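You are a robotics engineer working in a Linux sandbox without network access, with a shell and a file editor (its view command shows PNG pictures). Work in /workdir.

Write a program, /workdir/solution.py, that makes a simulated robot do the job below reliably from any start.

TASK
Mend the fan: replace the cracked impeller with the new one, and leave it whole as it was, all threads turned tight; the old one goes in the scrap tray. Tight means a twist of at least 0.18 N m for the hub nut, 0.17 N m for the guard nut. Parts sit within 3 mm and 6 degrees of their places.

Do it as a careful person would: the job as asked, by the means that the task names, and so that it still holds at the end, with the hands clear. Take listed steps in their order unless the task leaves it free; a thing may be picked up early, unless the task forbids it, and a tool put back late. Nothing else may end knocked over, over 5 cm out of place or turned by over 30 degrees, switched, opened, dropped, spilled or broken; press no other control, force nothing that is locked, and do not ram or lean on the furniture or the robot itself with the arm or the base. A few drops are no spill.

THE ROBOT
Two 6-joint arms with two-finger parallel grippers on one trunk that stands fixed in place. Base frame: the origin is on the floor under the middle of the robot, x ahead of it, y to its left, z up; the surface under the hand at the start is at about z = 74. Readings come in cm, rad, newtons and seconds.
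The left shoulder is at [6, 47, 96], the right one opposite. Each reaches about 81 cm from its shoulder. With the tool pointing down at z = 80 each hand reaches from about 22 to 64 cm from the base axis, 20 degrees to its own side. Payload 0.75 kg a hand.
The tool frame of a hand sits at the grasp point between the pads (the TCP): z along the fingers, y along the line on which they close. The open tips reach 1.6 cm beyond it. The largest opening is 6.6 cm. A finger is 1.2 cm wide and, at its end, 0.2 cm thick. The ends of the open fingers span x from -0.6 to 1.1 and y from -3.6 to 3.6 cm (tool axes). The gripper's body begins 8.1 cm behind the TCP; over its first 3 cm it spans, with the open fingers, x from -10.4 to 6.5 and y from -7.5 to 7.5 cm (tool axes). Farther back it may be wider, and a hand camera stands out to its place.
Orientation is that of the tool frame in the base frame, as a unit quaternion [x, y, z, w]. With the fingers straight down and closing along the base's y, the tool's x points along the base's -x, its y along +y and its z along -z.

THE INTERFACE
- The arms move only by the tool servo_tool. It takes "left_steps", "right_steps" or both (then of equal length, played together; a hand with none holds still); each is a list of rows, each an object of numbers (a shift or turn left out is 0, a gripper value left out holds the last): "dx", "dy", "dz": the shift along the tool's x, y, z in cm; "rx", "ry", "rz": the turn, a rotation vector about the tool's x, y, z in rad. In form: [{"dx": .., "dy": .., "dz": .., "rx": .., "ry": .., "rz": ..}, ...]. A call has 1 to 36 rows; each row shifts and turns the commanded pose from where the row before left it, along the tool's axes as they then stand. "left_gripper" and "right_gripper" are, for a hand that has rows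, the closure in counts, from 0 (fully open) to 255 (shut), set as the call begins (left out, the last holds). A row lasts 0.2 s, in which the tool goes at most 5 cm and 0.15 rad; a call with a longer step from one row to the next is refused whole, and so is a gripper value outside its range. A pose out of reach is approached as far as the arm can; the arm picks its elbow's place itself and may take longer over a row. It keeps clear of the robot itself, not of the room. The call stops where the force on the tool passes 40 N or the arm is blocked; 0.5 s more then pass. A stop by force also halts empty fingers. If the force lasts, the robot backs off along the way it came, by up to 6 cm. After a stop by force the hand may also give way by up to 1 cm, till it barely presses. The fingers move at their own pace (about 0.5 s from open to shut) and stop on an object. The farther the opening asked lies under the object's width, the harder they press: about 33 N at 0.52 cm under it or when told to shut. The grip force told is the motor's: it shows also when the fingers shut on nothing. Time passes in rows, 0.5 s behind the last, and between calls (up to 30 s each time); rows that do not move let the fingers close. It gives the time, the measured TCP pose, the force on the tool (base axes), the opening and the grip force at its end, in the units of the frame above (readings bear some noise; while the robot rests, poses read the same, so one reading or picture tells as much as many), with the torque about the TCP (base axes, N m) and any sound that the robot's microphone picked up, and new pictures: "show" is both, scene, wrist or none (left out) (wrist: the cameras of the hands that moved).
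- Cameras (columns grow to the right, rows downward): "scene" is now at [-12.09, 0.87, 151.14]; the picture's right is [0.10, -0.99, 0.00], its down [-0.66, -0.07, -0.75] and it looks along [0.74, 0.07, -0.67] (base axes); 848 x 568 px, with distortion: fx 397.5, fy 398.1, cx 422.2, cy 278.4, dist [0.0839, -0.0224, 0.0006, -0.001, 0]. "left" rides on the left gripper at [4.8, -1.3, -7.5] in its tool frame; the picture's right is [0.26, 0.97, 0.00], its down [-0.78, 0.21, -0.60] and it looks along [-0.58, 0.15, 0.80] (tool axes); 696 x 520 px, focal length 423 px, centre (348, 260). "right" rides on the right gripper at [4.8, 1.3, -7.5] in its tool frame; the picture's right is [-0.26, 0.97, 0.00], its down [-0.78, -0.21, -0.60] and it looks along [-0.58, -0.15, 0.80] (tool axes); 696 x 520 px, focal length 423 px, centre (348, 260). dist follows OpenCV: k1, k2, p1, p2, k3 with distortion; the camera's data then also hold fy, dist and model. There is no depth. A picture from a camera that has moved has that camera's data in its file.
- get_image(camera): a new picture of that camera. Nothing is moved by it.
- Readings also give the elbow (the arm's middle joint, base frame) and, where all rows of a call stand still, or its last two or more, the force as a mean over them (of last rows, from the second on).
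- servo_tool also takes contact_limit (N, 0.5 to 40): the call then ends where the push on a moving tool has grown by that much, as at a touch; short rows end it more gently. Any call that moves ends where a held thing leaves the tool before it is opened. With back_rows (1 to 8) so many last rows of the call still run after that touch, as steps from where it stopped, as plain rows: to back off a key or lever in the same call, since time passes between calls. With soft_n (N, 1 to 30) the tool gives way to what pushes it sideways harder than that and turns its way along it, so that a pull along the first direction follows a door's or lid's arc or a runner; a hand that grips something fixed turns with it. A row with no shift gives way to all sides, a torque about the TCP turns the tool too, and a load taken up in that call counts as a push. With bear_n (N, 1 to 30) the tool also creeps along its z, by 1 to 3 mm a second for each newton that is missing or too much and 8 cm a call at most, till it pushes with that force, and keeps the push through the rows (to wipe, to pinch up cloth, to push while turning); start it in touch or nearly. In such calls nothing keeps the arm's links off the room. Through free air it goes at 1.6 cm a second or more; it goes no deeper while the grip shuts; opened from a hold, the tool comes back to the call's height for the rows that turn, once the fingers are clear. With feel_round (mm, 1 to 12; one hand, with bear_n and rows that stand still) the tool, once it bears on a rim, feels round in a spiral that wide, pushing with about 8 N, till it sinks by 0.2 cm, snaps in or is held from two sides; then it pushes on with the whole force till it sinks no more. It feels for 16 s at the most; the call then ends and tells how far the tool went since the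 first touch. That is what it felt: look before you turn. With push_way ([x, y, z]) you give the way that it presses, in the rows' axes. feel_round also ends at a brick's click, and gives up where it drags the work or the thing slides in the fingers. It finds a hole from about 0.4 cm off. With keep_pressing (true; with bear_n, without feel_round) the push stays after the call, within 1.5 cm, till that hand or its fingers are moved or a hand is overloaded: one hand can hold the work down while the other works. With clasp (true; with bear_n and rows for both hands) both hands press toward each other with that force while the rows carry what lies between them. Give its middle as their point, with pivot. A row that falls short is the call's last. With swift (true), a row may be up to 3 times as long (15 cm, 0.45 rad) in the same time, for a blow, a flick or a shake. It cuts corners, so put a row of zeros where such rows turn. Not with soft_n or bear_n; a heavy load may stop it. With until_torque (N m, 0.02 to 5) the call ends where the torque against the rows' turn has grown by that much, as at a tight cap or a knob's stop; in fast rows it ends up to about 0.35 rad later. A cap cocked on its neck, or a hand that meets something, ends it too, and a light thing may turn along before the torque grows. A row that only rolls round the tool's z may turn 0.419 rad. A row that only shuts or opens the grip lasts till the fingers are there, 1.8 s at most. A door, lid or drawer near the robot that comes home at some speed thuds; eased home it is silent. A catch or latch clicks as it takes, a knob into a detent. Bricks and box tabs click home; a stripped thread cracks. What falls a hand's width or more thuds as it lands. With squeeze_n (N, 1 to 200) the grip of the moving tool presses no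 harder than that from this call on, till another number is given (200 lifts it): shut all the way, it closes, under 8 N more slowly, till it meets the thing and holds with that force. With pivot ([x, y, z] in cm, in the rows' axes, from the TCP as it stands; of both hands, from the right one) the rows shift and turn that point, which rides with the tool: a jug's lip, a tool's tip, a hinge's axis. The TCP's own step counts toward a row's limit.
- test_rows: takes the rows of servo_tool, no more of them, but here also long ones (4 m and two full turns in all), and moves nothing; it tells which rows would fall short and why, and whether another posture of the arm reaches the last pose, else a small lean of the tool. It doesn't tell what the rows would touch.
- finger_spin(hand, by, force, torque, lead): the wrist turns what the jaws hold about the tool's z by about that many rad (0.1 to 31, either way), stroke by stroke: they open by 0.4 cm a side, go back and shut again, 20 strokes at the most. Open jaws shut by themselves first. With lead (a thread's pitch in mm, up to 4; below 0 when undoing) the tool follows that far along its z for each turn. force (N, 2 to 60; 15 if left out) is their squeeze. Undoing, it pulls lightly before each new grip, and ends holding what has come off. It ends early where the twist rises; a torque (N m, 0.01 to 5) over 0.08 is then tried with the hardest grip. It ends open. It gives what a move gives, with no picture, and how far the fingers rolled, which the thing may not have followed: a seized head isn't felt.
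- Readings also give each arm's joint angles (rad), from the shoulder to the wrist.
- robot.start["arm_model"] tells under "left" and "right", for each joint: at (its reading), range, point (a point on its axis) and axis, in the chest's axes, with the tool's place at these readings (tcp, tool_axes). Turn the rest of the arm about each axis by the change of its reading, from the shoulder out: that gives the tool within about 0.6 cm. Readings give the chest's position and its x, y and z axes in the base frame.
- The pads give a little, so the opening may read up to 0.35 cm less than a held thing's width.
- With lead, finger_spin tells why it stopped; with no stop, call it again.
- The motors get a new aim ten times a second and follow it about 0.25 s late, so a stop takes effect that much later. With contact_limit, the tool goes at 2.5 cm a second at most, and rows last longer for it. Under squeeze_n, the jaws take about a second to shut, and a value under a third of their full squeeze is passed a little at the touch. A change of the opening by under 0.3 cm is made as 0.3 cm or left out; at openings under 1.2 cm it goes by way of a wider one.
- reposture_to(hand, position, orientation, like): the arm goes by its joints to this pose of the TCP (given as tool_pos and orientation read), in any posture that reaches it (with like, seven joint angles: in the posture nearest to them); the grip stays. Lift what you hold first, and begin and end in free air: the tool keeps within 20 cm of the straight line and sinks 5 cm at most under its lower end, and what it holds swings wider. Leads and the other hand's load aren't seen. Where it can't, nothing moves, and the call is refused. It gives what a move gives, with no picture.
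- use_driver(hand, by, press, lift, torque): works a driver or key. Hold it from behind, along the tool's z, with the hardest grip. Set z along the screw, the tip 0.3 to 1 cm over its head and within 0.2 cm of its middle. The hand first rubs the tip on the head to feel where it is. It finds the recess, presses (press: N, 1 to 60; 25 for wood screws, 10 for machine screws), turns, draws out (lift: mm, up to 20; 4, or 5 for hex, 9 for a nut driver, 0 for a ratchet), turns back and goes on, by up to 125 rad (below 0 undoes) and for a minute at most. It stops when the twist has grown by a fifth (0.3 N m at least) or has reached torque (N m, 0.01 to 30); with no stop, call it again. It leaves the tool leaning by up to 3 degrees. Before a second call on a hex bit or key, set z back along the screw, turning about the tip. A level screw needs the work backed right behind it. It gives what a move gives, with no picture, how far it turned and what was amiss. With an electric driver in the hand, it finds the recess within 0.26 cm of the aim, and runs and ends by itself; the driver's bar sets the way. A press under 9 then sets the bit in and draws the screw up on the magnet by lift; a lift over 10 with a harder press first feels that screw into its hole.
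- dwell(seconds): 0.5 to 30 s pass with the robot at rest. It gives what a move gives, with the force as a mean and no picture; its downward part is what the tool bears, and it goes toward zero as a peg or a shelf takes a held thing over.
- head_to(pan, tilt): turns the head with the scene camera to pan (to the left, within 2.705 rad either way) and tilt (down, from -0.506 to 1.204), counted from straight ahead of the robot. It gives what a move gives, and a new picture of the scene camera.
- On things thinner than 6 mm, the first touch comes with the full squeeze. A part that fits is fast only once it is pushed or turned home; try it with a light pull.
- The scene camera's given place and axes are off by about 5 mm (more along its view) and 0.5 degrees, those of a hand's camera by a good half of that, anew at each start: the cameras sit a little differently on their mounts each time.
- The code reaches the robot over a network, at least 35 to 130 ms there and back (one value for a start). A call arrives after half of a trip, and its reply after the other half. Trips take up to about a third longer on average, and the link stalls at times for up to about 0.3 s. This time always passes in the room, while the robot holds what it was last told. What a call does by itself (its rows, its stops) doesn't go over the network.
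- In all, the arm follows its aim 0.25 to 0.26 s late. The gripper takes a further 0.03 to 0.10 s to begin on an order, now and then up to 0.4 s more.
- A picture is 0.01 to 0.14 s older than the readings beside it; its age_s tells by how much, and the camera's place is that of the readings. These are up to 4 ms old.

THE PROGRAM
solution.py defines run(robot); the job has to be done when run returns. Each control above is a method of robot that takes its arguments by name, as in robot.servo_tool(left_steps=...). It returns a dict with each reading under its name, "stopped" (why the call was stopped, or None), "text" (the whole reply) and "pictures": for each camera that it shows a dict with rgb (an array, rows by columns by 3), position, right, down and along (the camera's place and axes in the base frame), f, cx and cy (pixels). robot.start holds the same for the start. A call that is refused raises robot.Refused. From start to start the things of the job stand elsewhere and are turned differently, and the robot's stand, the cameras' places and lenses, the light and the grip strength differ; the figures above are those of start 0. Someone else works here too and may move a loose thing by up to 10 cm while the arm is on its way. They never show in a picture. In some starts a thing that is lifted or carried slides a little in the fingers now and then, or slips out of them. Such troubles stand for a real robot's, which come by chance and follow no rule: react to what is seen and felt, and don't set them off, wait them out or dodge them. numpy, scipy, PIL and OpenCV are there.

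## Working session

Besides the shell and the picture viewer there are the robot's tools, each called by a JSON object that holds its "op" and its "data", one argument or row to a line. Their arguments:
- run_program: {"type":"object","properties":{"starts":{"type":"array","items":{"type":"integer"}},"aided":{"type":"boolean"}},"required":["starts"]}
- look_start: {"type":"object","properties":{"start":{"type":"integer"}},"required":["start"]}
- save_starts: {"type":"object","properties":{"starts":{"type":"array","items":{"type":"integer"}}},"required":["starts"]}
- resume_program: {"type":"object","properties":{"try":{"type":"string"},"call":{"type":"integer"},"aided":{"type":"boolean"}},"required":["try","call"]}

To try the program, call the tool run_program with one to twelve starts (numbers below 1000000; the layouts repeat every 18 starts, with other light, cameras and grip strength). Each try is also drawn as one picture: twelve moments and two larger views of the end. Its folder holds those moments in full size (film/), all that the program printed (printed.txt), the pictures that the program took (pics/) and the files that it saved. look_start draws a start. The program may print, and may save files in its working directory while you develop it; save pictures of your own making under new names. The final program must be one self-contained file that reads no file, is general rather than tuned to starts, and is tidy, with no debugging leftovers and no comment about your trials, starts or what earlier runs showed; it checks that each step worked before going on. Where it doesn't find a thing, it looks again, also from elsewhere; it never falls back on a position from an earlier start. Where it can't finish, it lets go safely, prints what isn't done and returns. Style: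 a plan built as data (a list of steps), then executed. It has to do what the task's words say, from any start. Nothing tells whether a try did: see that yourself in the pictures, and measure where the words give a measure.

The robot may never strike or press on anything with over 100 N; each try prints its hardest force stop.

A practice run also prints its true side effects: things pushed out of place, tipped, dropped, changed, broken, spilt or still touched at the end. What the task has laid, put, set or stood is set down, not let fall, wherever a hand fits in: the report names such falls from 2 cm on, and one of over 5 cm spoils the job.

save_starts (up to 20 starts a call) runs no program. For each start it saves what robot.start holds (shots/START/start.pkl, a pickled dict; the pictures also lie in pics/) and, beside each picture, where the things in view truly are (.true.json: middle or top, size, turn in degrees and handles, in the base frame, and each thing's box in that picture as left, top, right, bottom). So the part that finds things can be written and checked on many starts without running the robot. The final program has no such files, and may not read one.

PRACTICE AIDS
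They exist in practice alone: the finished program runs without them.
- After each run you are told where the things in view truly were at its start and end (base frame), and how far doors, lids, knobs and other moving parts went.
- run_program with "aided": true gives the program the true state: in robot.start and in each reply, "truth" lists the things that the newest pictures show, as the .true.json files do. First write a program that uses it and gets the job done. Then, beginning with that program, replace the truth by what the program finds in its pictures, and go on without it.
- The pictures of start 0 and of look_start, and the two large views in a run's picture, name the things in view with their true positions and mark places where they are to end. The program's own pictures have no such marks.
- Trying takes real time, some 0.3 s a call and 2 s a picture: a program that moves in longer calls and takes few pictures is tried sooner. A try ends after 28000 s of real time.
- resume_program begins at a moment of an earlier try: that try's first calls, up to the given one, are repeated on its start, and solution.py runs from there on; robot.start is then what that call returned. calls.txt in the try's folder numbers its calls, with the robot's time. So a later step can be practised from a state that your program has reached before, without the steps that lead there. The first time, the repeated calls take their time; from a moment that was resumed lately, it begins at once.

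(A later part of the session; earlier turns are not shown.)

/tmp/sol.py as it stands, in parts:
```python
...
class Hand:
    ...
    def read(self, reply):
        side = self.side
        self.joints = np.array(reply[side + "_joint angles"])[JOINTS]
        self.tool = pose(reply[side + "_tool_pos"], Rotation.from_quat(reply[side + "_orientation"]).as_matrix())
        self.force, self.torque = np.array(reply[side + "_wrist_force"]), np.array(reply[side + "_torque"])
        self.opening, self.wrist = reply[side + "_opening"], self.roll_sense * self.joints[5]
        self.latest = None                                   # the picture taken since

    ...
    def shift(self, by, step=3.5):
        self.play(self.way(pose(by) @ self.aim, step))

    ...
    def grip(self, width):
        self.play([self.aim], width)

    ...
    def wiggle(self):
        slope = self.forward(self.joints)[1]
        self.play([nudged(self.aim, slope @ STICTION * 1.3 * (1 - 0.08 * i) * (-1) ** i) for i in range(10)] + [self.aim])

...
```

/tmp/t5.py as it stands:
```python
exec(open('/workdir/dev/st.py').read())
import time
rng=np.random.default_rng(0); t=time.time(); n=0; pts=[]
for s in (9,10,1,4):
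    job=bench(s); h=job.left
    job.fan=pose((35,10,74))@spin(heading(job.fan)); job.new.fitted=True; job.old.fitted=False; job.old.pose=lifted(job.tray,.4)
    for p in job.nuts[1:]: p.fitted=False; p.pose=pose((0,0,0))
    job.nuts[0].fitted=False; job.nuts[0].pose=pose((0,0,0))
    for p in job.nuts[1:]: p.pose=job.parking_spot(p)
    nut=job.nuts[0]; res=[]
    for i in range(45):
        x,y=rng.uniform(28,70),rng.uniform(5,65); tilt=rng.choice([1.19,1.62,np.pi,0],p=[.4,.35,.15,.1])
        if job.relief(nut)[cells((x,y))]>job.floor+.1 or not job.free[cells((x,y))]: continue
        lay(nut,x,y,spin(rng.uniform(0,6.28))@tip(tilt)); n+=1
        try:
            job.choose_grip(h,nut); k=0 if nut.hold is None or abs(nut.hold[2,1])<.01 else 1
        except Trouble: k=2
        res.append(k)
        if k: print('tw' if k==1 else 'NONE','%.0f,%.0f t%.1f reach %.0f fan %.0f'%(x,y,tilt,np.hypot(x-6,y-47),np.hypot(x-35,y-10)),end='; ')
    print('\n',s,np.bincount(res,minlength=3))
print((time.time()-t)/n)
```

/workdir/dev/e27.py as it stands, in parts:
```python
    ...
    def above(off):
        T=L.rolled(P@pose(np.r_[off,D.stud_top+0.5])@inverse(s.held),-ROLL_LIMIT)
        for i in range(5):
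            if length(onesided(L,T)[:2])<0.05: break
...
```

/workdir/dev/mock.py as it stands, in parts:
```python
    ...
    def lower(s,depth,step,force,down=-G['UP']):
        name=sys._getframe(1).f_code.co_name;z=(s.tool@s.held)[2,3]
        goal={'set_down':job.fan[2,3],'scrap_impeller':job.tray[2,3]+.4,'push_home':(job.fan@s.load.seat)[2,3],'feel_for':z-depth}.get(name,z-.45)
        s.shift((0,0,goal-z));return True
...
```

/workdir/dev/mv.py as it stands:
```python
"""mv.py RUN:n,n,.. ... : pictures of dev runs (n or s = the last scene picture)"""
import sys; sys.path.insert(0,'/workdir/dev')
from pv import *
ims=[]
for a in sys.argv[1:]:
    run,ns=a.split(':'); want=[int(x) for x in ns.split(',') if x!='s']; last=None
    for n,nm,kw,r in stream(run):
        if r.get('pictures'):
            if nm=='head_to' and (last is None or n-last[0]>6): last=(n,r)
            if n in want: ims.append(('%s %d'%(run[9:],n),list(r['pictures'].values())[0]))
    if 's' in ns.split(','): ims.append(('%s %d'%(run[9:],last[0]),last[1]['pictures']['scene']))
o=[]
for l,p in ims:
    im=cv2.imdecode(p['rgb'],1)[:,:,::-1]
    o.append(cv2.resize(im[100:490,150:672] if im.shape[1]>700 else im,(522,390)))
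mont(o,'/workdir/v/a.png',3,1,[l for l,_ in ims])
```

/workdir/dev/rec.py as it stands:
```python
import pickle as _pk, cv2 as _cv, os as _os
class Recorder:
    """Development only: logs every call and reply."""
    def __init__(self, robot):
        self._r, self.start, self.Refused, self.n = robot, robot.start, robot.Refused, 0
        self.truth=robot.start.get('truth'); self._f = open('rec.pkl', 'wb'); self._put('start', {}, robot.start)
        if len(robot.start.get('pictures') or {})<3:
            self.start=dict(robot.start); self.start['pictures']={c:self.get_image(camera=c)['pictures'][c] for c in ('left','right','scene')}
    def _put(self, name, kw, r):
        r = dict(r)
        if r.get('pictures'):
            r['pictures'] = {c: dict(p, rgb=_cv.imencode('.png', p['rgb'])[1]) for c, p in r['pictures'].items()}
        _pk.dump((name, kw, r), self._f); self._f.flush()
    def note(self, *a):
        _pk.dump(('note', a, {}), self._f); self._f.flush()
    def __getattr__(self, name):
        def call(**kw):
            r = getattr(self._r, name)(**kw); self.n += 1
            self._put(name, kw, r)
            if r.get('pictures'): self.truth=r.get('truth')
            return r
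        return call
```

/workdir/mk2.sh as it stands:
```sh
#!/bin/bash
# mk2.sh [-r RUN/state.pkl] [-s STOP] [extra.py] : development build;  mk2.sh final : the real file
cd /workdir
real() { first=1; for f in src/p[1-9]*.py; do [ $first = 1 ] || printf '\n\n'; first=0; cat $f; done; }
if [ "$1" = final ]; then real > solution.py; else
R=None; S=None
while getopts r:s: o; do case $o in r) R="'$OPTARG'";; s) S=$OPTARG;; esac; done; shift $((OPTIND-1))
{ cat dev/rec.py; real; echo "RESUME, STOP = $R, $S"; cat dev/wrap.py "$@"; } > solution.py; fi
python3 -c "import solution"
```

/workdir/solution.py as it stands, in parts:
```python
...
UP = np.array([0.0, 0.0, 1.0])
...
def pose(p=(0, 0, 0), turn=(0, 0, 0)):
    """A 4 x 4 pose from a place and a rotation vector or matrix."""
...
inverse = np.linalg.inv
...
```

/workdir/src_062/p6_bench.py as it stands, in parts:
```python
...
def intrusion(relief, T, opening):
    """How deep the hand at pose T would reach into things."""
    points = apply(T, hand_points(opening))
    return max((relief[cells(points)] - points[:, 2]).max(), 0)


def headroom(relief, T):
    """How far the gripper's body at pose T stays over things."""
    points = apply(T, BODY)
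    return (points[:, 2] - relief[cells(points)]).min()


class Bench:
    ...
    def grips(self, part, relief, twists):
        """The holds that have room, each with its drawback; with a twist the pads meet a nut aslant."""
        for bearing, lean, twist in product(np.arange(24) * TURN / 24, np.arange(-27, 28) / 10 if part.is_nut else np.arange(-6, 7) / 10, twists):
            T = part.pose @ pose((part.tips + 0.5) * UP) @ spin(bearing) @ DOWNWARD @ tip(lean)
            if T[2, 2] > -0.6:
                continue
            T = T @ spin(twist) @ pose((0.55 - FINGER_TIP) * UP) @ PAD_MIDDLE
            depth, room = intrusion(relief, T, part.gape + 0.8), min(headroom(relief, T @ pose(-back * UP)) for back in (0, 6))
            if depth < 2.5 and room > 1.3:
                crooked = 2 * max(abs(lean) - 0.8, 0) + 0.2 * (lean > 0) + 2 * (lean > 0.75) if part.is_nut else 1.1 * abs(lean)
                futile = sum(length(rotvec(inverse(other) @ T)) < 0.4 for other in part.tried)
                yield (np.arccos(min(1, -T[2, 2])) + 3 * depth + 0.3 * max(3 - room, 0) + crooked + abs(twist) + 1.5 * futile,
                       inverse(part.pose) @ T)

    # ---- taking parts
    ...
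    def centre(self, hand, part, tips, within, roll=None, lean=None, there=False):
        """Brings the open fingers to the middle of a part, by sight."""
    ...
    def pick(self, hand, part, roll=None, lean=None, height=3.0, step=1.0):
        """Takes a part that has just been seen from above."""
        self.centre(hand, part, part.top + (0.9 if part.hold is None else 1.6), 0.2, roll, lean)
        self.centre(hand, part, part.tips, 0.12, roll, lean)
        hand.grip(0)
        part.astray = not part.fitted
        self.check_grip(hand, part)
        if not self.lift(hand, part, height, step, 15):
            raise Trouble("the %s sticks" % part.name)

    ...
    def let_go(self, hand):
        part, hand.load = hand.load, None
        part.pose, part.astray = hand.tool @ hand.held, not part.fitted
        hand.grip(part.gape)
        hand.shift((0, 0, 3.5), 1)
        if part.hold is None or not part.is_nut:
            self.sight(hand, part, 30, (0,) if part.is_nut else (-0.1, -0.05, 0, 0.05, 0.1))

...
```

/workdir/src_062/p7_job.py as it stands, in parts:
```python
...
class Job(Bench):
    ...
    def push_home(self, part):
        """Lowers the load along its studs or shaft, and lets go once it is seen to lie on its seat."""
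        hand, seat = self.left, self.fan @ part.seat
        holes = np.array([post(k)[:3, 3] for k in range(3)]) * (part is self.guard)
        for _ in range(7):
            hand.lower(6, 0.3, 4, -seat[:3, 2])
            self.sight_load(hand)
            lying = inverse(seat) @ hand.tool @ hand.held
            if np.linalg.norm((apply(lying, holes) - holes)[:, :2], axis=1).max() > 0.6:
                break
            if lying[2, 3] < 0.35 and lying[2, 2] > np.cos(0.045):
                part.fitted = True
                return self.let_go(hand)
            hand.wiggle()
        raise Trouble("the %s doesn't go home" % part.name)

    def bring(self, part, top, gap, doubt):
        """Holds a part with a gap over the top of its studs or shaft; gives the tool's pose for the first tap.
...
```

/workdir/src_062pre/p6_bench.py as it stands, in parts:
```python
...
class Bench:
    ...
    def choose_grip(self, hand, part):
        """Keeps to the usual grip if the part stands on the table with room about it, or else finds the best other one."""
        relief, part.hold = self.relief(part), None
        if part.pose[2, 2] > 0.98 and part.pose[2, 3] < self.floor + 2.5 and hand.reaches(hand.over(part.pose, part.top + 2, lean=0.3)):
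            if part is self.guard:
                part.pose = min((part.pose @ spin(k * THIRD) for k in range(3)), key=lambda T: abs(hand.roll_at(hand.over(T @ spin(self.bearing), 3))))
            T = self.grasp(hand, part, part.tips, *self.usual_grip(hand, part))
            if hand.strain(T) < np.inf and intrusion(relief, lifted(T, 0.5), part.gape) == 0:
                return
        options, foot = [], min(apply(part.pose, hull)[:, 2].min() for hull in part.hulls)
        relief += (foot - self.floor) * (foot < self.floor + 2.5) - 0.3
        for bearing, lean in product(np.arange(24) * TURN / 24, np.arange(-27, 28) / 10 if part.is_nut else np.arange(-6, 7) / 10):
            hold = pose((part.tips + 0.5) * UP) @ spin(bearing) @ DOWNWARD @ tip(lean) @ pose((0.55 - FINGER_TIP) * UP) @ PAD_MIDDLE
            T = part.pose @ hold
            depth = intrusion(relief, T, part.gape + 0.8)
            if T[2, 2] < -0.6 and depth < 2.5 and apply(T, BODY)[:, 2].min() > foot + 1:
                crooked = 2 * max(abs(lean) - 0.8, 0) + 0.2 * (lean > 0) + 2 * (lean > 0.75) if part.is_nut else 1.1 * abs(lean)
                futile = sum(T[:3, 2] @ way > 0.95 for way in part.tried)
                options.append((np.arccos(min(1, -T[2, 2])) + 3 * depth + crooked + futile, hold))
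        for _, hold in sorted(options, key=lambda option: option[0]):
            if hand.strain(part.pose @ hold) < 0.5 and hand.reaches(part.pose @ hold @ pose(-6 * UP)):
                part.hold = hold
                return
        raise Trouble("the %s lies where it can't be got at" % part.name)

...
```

View /workdir/v/a.png

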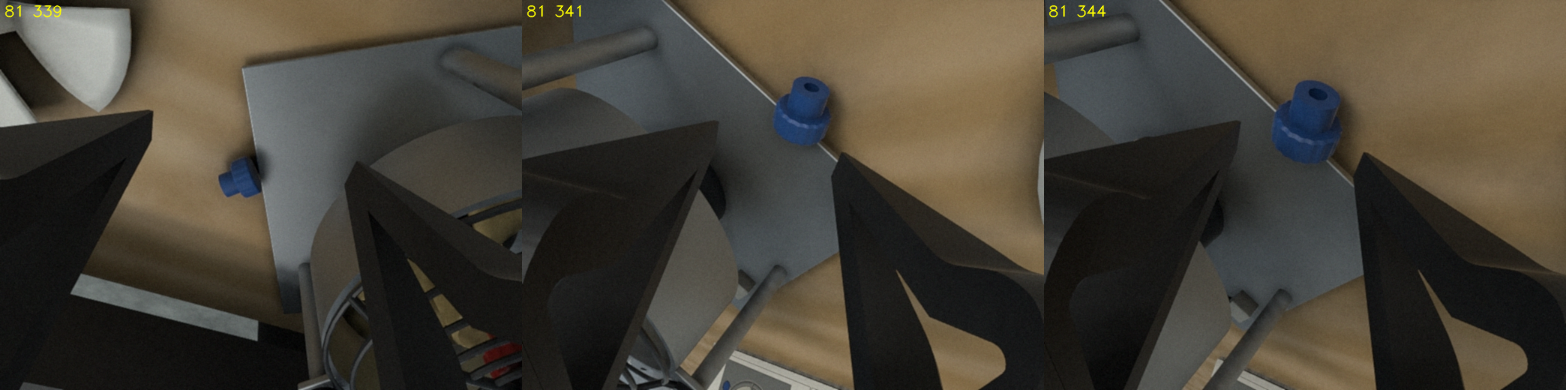

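```bash
cd /workdir && python3 - <<'EOF'
p='src/p6_bench.py'; s=open(p).read()
old='''        """Takes a part that has just been seen from above."""
        self.centre(hand, part, part.top + (0.9 if part.hold is None else 1.6), 0.2, roll, lean)
        self.centre(hand, part, part.tips, 0.12, roll, lean)
        hand.grip(0)
'''
new='''        """Takes a part that has just been seen from above; beside a fallen one a finger may meet the table first."""
        usual = part.hold is None
        self.centre(hand, part, part.top + (0.9 if usual else 1.6), 0.2, roll, lean)
        self.centre(hand, part, part.tips + (0 if usual else 1.2), 0.12, roll, lean)
        if not usual:
            hand.lower(1.5, 0.3, 4, hand.tool[:3, 2])
        hand.grip(0)
'''
assert old in s; open(p,'w').write(s.replace(old,new))
p='src/p7_job.py'; s=open(p).read()
old='''                return self.let_go(hand)
            hand.wiggle()
'''
new='''                return self.let_go(hand)
            if hand.force[2] > 22:
                hand.shift(0.6 * seat[:3, 2])
            hand.wiggle()
'''
assert old in s; open(p,'w').write(s.replace(old,new))
EOF
cat dev/xd.py; time python3 dev/mock.py 3 | tail -4
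```

```text
# ---- development only: lets parts fall on purpose, to practise the recovery
_rng = np.random.default_rng(NUMBER); _travel = Hand.travel
_DROPS = [(NUMBER % 3, 'hover'), (NUMBER % 3, 'start_thread'), (4, ('hover', 'start_thread')[NUMBER % 2]),
          ((3, 'hover'), (6, 'bring'), (3, 'bring'), (5, 'scrap_impeller'))[NUMBER % 4]]
def _dropping(hand, T, height, width=None):
    job, part, f, callers = _S['job'], hand.load, sys._getframe(1), []
    while f and len(callers) < 2:
        if f.f_code.co_name not in ('wrapped', 'travel'): callers.append(f.f_code.co_name)
        f = f.f_back
    key = part and (job.parts.index(part), callers[0])
    if key in _DROPS and part.hold is None:
        _DROPS.remove(key); ends = sorted([hand.tool[:3, 3], T[:3, 3]], key=lambda p: -length((p - job.fan[:3, 3])[:2]))
        for share in np.linspace(_rng.uniform(0.1, 0.7), 0, 10):
            p = ends[0] + share * (ends[1] - ends[0])
            if length((p - job.fan[:3, 3])[:2]) > (16 if part.is_nut else 20): break
        a = _rng.uniform(0, TURN); lean = (0.3 if part.is_nut else 0.1) * np.array([np.cos(a), np.sin(a), 0])
        _travel(hand, pose(np.r_[p[:2], height], pose(turn=lean)[:3, :3] @ hand.aim[:3, :3]), height)
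        hand.load = None; hand.grip(part.width + 0.6); part.pose, part.astray = hand.tool @ hand.held, True; hand.grip(0)
        log('DROP', _short(part), hand.tool[:3, 3]); raise Trouble('DROP %s' % _short(part))
    return _travel(hand, T, height, width)
Hand.travel = _dropping
hub nut tight: 0.37 N m
guard nuts tight: 0.30 N m at 13 degrees past the seat, 0.30 N m at 13 degrees past the seat, 0.30 N m at 13 degrees past the seat
start 3 t 1293 calls 954 cpu 63 tall 3038 [(np.float64(39.0), np.float64(-18.0))]
real	1m3.544s
user	0m58.652s
sys	0m5.555s
```

```bash
cd /workdir && ls runs/062_start81 | grep state_08; grep -nE "!!|DROP" runs/062_start80/log.txt | cut -c1-150 | head -20; ls runs/062_start80 | grep state | tr '\n' ' '; sed -n 70,140p dev/wrap.py | cut -c1-220
```

```text
state_08_296.pkl
state_08_333.pkl
state_08_351.pkl
state_08_369.pkl
state_08_392.pkl
state_08_410.pkl
state_08_428.pkl
state_08_446.pkl
374:  577.1 #403         DROP guard nut2 [41.02 29.43 93.56]
375:  577.1 #403         !! hover Trouble('DROP guard nut2') 
413:  637.7 #430             !! settle Trouble('the left arm was stopped: stopped in row 5 (left hand): the force on the tool passed its limit at 41 N
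470:  710.5 #460             !! settle Trouble('the left arm was stopped: stopped in row 5 (left hand): the force on the tool passed its limit at 42 N
526:  779.4 #489             !! settle Trouble('the left arm was stopped: stopped in row 5 (left hand): the force on the tool passed its limit at 42 N
746: 1001.6 #613         DROP guard [45.39 31.37 95.28]
747: 1001.6 #613         !! hover Trouble('DROP guard') 
927: 1162.2 #708         DROP hub nut [35.58 38.4  94.35]
928: 1162.2 #708         !! hover Trouble('DROP hub nut') 
1029: 1297.3 #765         !! hunt Trouble('the hub nut is nowhere to be seen') 
1118: 1414.2 #815         !! hunt Trouble('the hub nut is nowhere to be seen') 
1207: 1531.1 #865         !! hunt Trouble('the hub nut is nowhere to be seen') 
1296: 1648.4 #915         !! hunt Trouble('the hub nut is nowhere to be seen') 
1385: 1765.4 #965         !! hunt Trouble('the hub nut is nowhere to be seen') 
1474: 1882.5 #1015         !! hunt Trouble('the hub nut is nowhere to be seen') 
1563: 1999.8 #1065         !! hunt Trouble('the hub nut is nowhere to be seen') 
state_00_0.pkl state_01_10.pkl state_02_11.pkl state_03_34.pkl state_04_92.pkl state_05_149.pkl state_06_188.pkl state_07_240.pkl state_08_266.pkl state_09_318.pkl state_10_371.pkl state_10_407.pkl state_10_435.pkl state_10_465.pkl state_10_494.pkl state_11_591.pkl state_11_616.pkl state_12_1017.pkl state_12_655.pkl state_12_711.pkl state_12_767.pkl state_12_817.pkl state_12_867.pkl state_12_917.pkl state_12_967.pkl     if _n == 'sight_fan': traced(Job, _n, lambda r, j, *a: _S['fit'] + ' ' + _faninfo(), False)
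    elif _n == 'sight': traced(Job, _n, lambda r, j, h, p, *a: _S['fit'] + ' ' + _partinfo(p) + ' off %s' % (inverse(h.tool) @ p.pose)[:3, 3], False)
    elif _n == 'sight_load': traced(Job, _n, lambda r, j, h: _S['fit'] + ' held %s tilt %.1f w %.2f' % (_short(h.held), np.degrees(np.arccos(min(1, (h.tool @ h.held)[2, 2]))), h.opening), False)
    elif _n == 'stroke': traced(Job, _n, lambda r, j, nut, *a: 'tw %.2f ang %.0f slack %.0f F %s' % (r, np.degrees(nut.angle), np.degrees(nut.slack), j.left.force), False)
    elif _n in ('creep', 'lift', 'set_nut', 'seek', 'spot_any_fan', 'drive_home'): traced(Job, _n, lambda r, *a: _short(r))
    elif _n in ('parking_spot', 'handy_turn', 'suspects'): traced(Job, _n, lambda r, *a: _short(r), False)
    elif _n == 'inspect': traced(Job, _n, lambda r, j, h, p, T: 'None' if r is None else _short(r) + ' axis %s' % r[:3, 2])
    elif _n in ('hunt', 'choose_grip'): traced(Job, _n, lambda r, j, h, p: _partinfo(p) + ' axis %s hold %s' % (p.pose[:3, 2], None if p.hold is None else (p.hold[:3, 2], (p.pose @ p.hold)[:3, 2])))
    elif _n == 'find_tray': traced(Job, _n, lambda r, j: _short(j.tray) + str(_truth('tray', j.tray) and _truth('tray', j.tray)['centre']))
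    else: traced(Job, _n)
traced(Hand, 'tap', lambda r, h, *a: '%s %s' % (r, _hs(h)), False)
for _n in ('lower', 'pull'): traced(Hand, _n, lambda r, h, *a: '%s %s' % (r, _hs(h)), False)
for _n in ('poise', 'settle'): traced(Hand, _n, lambda r, h, T, *a: 'miss %s lag %s' % (difference(T, h.tool)[:3], h.lag[:3]), False)
traced(Hand, 'travel', lambda r, h, *a: _hs(h), False)
_PLAIN = (np.ndarray, float, int, bool, type(None), np.floating, np.bool_, str)
def _pack(x, job):
    if isinstance(x, Part): return ('__part', job.parts.index(x))
    if isinstance(x, dict): return ('__dict', [(_pack(k, job), _pack(v, job)) for k, v in x.items()])
    if isinstance(x, (list, set)): return ('__' + type(x).__name__, [_pack(v, job) for v in x])
    return x
def _unpack(x, job):
    if isinstance(x, tuple) and x and isinstance(x[0], str):
        if x[0] == '__part': return job.parts[x[1]]
        if x[0] == '__dict': return {_unpack(k, job): _unpack(v, job) for k, v in x[1]}
        if x[0] == '__list': return [_unpack(v, job) for v in x[1]]
        if x[0] == '__set': return {_unpack(v, job) for v in x[1]}
    return x
def _owners(job): return [job, job.left, job.right] + job.parts
def save_state(job, index):
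    skip = {'latest', 'robot', 'left', 'right', 'nuts', 'parts', 'guard', 'hub_nut', 'old', 'new', 'kind', 'name', 'seat', 'is_nut'} | set(Kind._fields)
    st = [{k: _pack(v, job) for k, v in o.__dict__.items() if k not in skip} for o in _owners(job)]
    n = _S['base'] + job.robot.n
    pickle.dump((index, n, st), open('state_%02d_%d.pkl' % (index, n), 'wb'))
import re, glob
NUMBER = int((re.search(r'start(\d+)', os.getcwd()) or [0, 0])[1])
def _resume_file():
    """RESUME is RUN/state.pkl, or 'RUNNUMBER:STEP' (the first checkpoint of that step in that run of this start)"""
    if ':' not in RESUME: return '/workdir/runs/' + RESUME
    number, step = RESUME.split(':')
    return min(glob.glob('/workdir/runs/%s_start%d/state_%02d_*.pkl' % (number, NUMBER, int(step))), key=lambda f: int(f.split('_')[-1][:-4]))
def run(robot):
    _S['robot'] = robot = Recorder(robot); _S['f'] = open('log.txt', 'w'); t0 = time.process_time()
    _S['job'] = job = Job(robot); first = 0
    if RESUME:
        first, _S['base'], st = pickle.load(open(_resume_file(), 'rb'))
        _S['base'] -= 0
        for o, d in zip(_owners(job), st): o.__dict__.update({k: _unpack(v, job) for k, v in d.items()})
    def hook(index, step):
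        def hooked(job, *a):
            save_state(job, index); log('==== STEP', index, PLAN[index][0])
            if index == STOP: raise SystemExit
            return getattr(job, step.__name__)(*a)
        return hooked
    plan = [(text, hook(i, step), *a) for i, (text, step, *a) in enumerate(PLAN)][first:]
    try:
        if 'experiment' in globals(): experiment(job, plan)
        else: job.carry_out(plan)
    except SystemExit: pass
    except Exception: log(traceback.format_exc()); print(traceback.format_exc()[-700:])
    print('t %.0f calls %d cpu %.0f' % (_S['t'], _S['base'] + robot.n, time.process_time() - t0))
```

```bash
cd /workdir && ./mk2.sh -r 062_start81/state_08_333.pkl -s 9 && awk '{n=substr($2,2)+0; if(n>=422&&n<=430)print}' runs/062_start80/log.txt | cut -c1-250 | head -20
```

```text
  623.9 #422           settle L [25.14 44.85 77.94]@120 0.20  = miss [ 0.08 -0.03  0.  ] lag [-0.08  0.29 -0.39]
  623.9 #423           sight  L guard nut2  = sup 0.83 n60 [24.51 46.61 76.37]@-0 ang 2026 slack 2266 headerr 110 true [24.7, 46.4, 75.1] y160.0 t180 off [0.65 0.41 2.27]
  627.0 #424           settle L [25.47 44.95 77.75]@120 0.20  = miss [-0.11  0.04 -0.03] lag [-0.19  0.33 -0.42]
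  627.0 #425           sight  L guard nut2  = sup 0.78 n60 [24.55 46.56 76.38]@-0 ang 2026 slack 2266 headerr 110 true [24.7, 46.4, 75.1] y160.0 t180 off [ 0.84 -0.07  2.24]
  627.0 #425         centre  L guard nut2 1.25 0.12 -2.80 None 
  633.1 #427           settle L [24.81 46.11 75.67]@120 0.12  = miss [-0.04  0.1  -0.17] lag [-0.27  0.55 -0.74]
  633.1 #428           sight  L guard nut2  = sup 0.80 n60 [24.69 46.67 76.36]@-0 ang 2026 slack 2266 headerr 110 true [24.7, 46.4, 75.1] y160.0 t180 off [ 0.83  0.19 -0.06]
  637.7 #430             REPLY stopped in row 5 (left hand): the force on the tool passed its limit at 41 N (the readings are from after the stop); the commanded pose is now the measured one ['stops so far: 1, the hardest at 41 N\nstopped in row 5 (l
  637.7 #430             !! settle Trouble('the left arm was stopped: stopped in row 5 (left hand): the force on the tool passed its limit at 41 N (the readings are from after the stop); the commanded pose is now the measured one') 
  637.7 #430 back_off  True 
```

{"op": "resume_program", "data": {
  "try": "062_start81",
  "call": 333,
  "aided": true
}}

```text
start 81: the program ran to its end; ended at 771 s after 210 calls; force stops 0; side effects: none; picture: runs/063_start81/film.png
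truly, at the start (base frame, cm): fan frame middle [39.2, 12.1, 79.7], turned -62.0 degrees; new impeller middle [36.5, 38.3, 76.0], turned 103.0 degrees; fan guard middle [40.2, 12.6, 86.3], turned -62.0 degrees; hub nut middle [39.2, 12.1, 85.0], turned -62.0 degrees; guard nut middle [48.0, 16.8, 85.7], turned -62.0 degrees; guard nut middle [30.8, 17.3, 85.7], turned -62.0 degrees; guard nut middle [38.9, 2.2, 85.7], turned -62.0 degrees; cracked impeller middle [39.2, 12.1, 81.8], turned -62.0 degrees; fan scrap top [42.1, -22.1, 74.4], turned -121.0 degrees; scrap tray middle [42.1, -22.1, 75.7], turned -121.0 degrees; leaflet middle [68.0, 16.1, 87.3], turned -91.0 degrees
truly, at the end (base frame, cm): fan frame middle [34.0, 10.2, 79.7], turned -59.0 degrees; new impeller middle [36.5, 38.3, 76.0], turned 103.0 degrees; fan guard middle [34.8, 10.8, 86.3], turned -59.0 degrees; hub nut middle [34.0, 10.2, 85.0], turned -59.0 degrees; guard nut middle [47.1, 27.4, 75.1], turned 100.0 degrees; guard nut middle [25.3, 15.0, 85.9], turned -131.0 degrees; guard nut middle [34.2, 0.3, 85.9], turned -132.0 degrees; cracked impeller middle [34.0, 10.2, 81.8], turned -59.0 degrees; fan scrap top [42.1, -22.1, 74.4], turned -121.0 degrees; leaflet middle [68.0, 16.1, 87.3], turned -91.0 degrees; scrap tray middle [42.1, -22.1, 75.7], turned -121.0 degrees
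trouble: the left hand bears on something
t 771 calls 543 cpu 21
```

```bash
cd /workdir && grep -E "!!|hold|lower|lift|set_down|hunt " runs/063_start81/log.txt | sed 's/ang [-0-9]* slack [-0-9]* headerr [-0-9]*//' | cut -c1-210 | awk '!s[substr($0,12)]++' | head -50
```

```text
  450.2 #336       hunt  L guard nut0 
  461.6 #342         = [30.12 23.01 75.22]@113  true [31.4, 23.0, 75.2] y39.0 t93 axis [ 0.7  -0.7  -0.13] hold (array([ 0.82, -0.47,  0.32]), array([-0.15, -0.45, -0.88]))
  461.6 #342       = [30.12 23.01 75.22]@113  true [31.4, 23.0, 75.2] y39.0 t93 axis [ 0.7  -0.7  -0.13] hold (array([ 0.82, -0.47,  0.32]), array([-0.15, -0.45, -0.88]))
  494.0 #358         lower L 1.50 0.30 4 [-0.05 -0.52 -0.85]  = True p [32.65 23.25 76.86] F [-3.4  4.4  4.5] w 3.98
  495.0 #359         lift  L guard nut0 7.00 1.00 15 
  503.4 #366     set_down  L guard nut0 
  518.0 #378       lower L 5.50 0.30 6  = True p [50.44 24.93 77.06] F [-5.5  3.2  7.4] w 2.33
  520.4 #380     hunt  L guard nut0 
  532.0 #386       = [49.75 25.24 74.09]@-70  true [50.2, 24.6, 75.1] y53.0 t68 axis [ 0.32 -0.87  0.38] hold (array([ 0.76,  0.2 , -0.62]), array([ 0.09,  0.34, -0.94]))
  532.0 #386     = [49.75 25.24 74.09]@-70  true [50.2, 24.6, 75.1] y53.0 t68 axis [ 0.32 -0.87  0.38] hold (array([ 0.76,  0.2 , -0.62]), array([ 0.09,  0.34, -0.94]))
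  540.7 #389             !! settle Trouble('the left hand bears on something') 
  546.9 #394     sight_fan  L 72 turns=(-0.08,0,0.08) lifts=(-1,0,1) = sup 0.73 n358 [32.83  9.1  74.  ]@31 tilt 2.9 true [34.0, 10.2] y31.0 t0
  546.9 #394       hunt  L guard nut0 
  559.4 #400         = [49.67 25.34 73.92]@-71  true [50.2, 24.6, 75.1] y53.0 t68 axis [ 0.3  -0.88  0.37] hold (array([ 0.93, -0.  , -0.36]), array([ 0.  , -0.01, -1.  ]))
  559.4 #400       = [49.67 25.34 73.92]@-71  true [50.2, 24.6, 75.1] y53.0 t68 axis [ 0.3  -0.88  0.37] hold (array([ 0.93, -0.  , -0.36]), array([ 0.  , -0.01, -1.  ]))
  594.8 #419         lower L 1.50 0.30 4 [ 0.03 -0.1  -0.99]  = False p [50.5  23.94 77.04] F [-1.2  0.   1.2] w 4.00
  595.8 #420         lift  L guard nut0 7.00 1.00 15 
  604.3 #427     set_down  L guard nut0 
  619.1 #440       lower L 5.50 0.30 6  = True p [47.64 28.16 77.46] F [-5.6  3.7 10.2] w 2.31
  621.8 #442     hunt  L guard nut0 
  634.3 #448       = [46.74 26.78 74.29]@80  true [46.7, 25.7, 75.2] y-15.0 t93 axis [-0.11 -0.99 -0.  ] hold (array([ 0.96, -0.26,  0.13]), array([-0.27, -0.1 , -0.96]))
  634.3 #448     = [46.74 26.78 74.29]@80  true [46.7, 25.7, 75.2] y-15.0 t93 axis [-0.11 -0.99 -0.  ] hold (array([ 0.96, -0.26,  0.13]), array([-0.27, -0.1 , -0.96]))
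  661.4 #463         lower L 1.50 0.30 4 [-0.27 -0.12 -0.95]  = False p [47.49 24.79 76.94] F [ 0.1 -0.3  1. ] w 4.00
  662.4 #464         lift  L guard nut0 7.00 1.00 15 
  670.9 #471     set_down  L guard nut0 
  686.1 #487       lower L 5.50 0.30 6  = True p [47.85 28.11 77.07] F [-6.7  3.4 11.2] w 2.33
  688.6 #489     hunt  L guard nut0 
  699.2 #495       = [47.07 28.8  74.01]@-80  true [47.3, 28.1, 75.1] y74.0 t69 axis [ 0.17 -0.91  0.38] hold (array([ 0.62, -0.17, -0.76]), array([-0.25,  0.44, -0.86]))
  699.2 #495     = [47.07 28.8  74.01]@-80  true [47.3, 28.1, 75.1] y74.0 t69 axis [ 0.17 -0.91  0.38] hold (array([ 0.62, -0.17, -0.76]), array([-0.25,  0.44, -0.86]))
  725.0 #510         lower L 1.50 0.30 4 [-0.3   0.41 -0.86]  = True p [47.23 26.72 76.11] F [ 2.4 -1.4  4.4] w 3.96
  726.0 #511         lift  L guard nut0 7.00 1.00 15 
  734.4 #518     set_down  L guard nut0 
  751.2 #534       lower L 5.50 0.30 6  = True p [47.48 27.68 77.16] F [-4.3  3.6  8.5] w 2.31
  753.6 #536     hunt  L guard nut0 
  770.6 #543       = [47.21 26.82 73.54]@-80  true [47.1, 27.4, 75.1] y100.0 t0 axis [0.   0.01 1.  ] hold None
  770.6 #543     = [47.21 26.82 73.54]@-80  true [47.1, 27.4, 75.1] y100.0 t0 axis [0.   0.01 1.  ] hold None
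```

```bash
cd /workdir && awk '{n=substr($2,2)+0; if((n>=386&&n<=391)||(n>=366&&n<=380))print}' runs/063_start81/log.txt | sed 's/ang [-0-9]* slack [-0-9]* headerr [-0-9]*//' | cut -c1-220; python3 dev/mv.py 063_start81:53,55,57 2>/dev/null || python3 dev/mv.py 063_start81:386,388
```

```text
  503.4 #366           pull L 7.00 1.00 15 [0. 0. 1.]  = False p [32.37 23.29 82.92] F [ 0.   0.8 -0.8] w 2.33
  503.4 #366           right_load  L 
  503.4 #366         = True
  503.4 #366     set_down  L guard nut0 
  503.4 #366       hover  L guard nut0 
  503.4 #366           parking_spot  guard  = [53.88 48.82 73.99]@0
  503.4 #366         parking_spot  guard nut0 ()  = [50.88 24.07 73.99]@0
  503.4 #366         handy_turn  L guard nut0 [50.88 24.07 73.99]@0 [1.2  0.08 2.86]@-0 0.94  = (0,1.75)
  509.5 #367         travel L [50.62 25.03 82.94]@100 93.49 None  = p [50.64 24.91 83.25] F [0.4 0.  0.9] w 2.33
  518.0 #378       lower L 5.50 0.30 6  = True p [50.44 24.93 77.06] F [-5.5  3.2  7.4] w 2.33
  518.0 #378       let_go  L 
  520.4 #380     hunt  L guard nut0 
  532.0 #386         suspects  . guard nut0  = ([49.76 24.1  74.  ]@0)
  532.0 #386       = [49.75 25.24 74.09]@-70 axis [ 0.32 -0.87  0.38]
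  532.0 #386       choose_grip  L guard nut0 
  532.0 #386       = [49.75 25.24 74.09]@-70  true [50.2, 24.6, 75.1] y53.0 t68 axis [ 0.32 -0.87  0.38] hold (array([ 0.76,  0.2 , -0.62]), array([ 0.09,  0.34, -0.94]))
  532.0 #386     = [49.75 25.24 74.09]@-70  true [50.2, 24.6, 75.1] y53.0 t68 axis [ 0.32 -0.87  0.38] hold (array([ 0.76,  0.2 , -0.62]), array([ 0.09,  0.34, -0.94]))
  532.0 #386     take  L guard nut0 
  537.5 #387       travel L [49.62 21.34 81.41]@120 93.49 4.00  = p [49.82 21.47 81.58] F [-0.3  0.   1.5] w 4.00
  537.5 #388       sight  L guard nut0 75 (0) (-1,0,1) (1,1,1,0.05,0.05,0.10)  = sup 1.00 n64 [49.48 25.24 74.09]@-71  true [50.2, 24.6, 75.1] y53.0 t68 off [ 1.45 -0.43  8.25]
  537.5 #388       pick  L guard nut0 -2.80 None 7.00 
  537.5 #388         centre  L guard nut0 3.75 0.20 -2.80 None 
  540.7 #389             !! settle Trouble('the left hand bears on something') 
  540.7 #389 back_off  False 
```

```bash
cd /workdir && python3 - <<'EOF'
p='src/p6_bench.py'; s=open(p).read()
old=s[s.index('        for bearing, lean, twist in product('):s.index('            T = part.pose @ pose((part.tips + 0.5) * UP)')]
s=s.replace(old,'        widened = ndimage.maximum_filter(relief, 13)\n'+old)
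old='''            depth, room = intrusion(relief, T, part.gape + 0.8), min(headroom(relief, T @ pose(-back * UP)) for back in (0, 6))
            if depth < 2.5 and room > 1.3:
'''
new='''            depth = intrusion(relief, T, part.gape + 0.8)
            if depth < 2.5 and min(headroom(relief, T @ pose(-back * UP)) for back in (0, 6)) > 1.3:
                cramped = 3 * depth + 0.3 * np.clip(3 - headroom(widened, T), 0, 4)
'''
assert old in s; s=s.replace(old,new)
old='''                yield (np.arccos(min(1, -T[2, 2])) + 3 * depth + 0.3 * max(3 - room, 0) + crooked + abs(twist) + 1.5 * futile,
                       inverse(part.pose) @ T)
'''
new='''                yield np.arccos(min(1, -T[2, 2])) + cramped + crooked + abs(twist) + 1.5 * futile, inverse(part.pose) @ T
'''
assert old in s; s=s.replace(old,new); open(p,'w').write(s)
EOF
python3 /tmp/t5.py | cut -c1-200 | tail -9; ./mk2.sh final && rm -rf src_064 && cp -r src src_064; wc solution.py
```

```text
NONE 46,7 t1.2 reach 57 fan 11; 
 9 [31  0  1]
NONE 44,9 t1.6 reach 54 fan 9; NONE 44,9 t1.6 reach 54 fan 9; 
 10 [42  0  2]
NONE 44,15 t3.1 reach 50 fan 10; 
 1 [38  0  1]
tw 56,10 t1.6 reach 62 fan 21; 
 4 [31  1  0]
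0.303461014818983
  2106  12816 103170 solution.py
```

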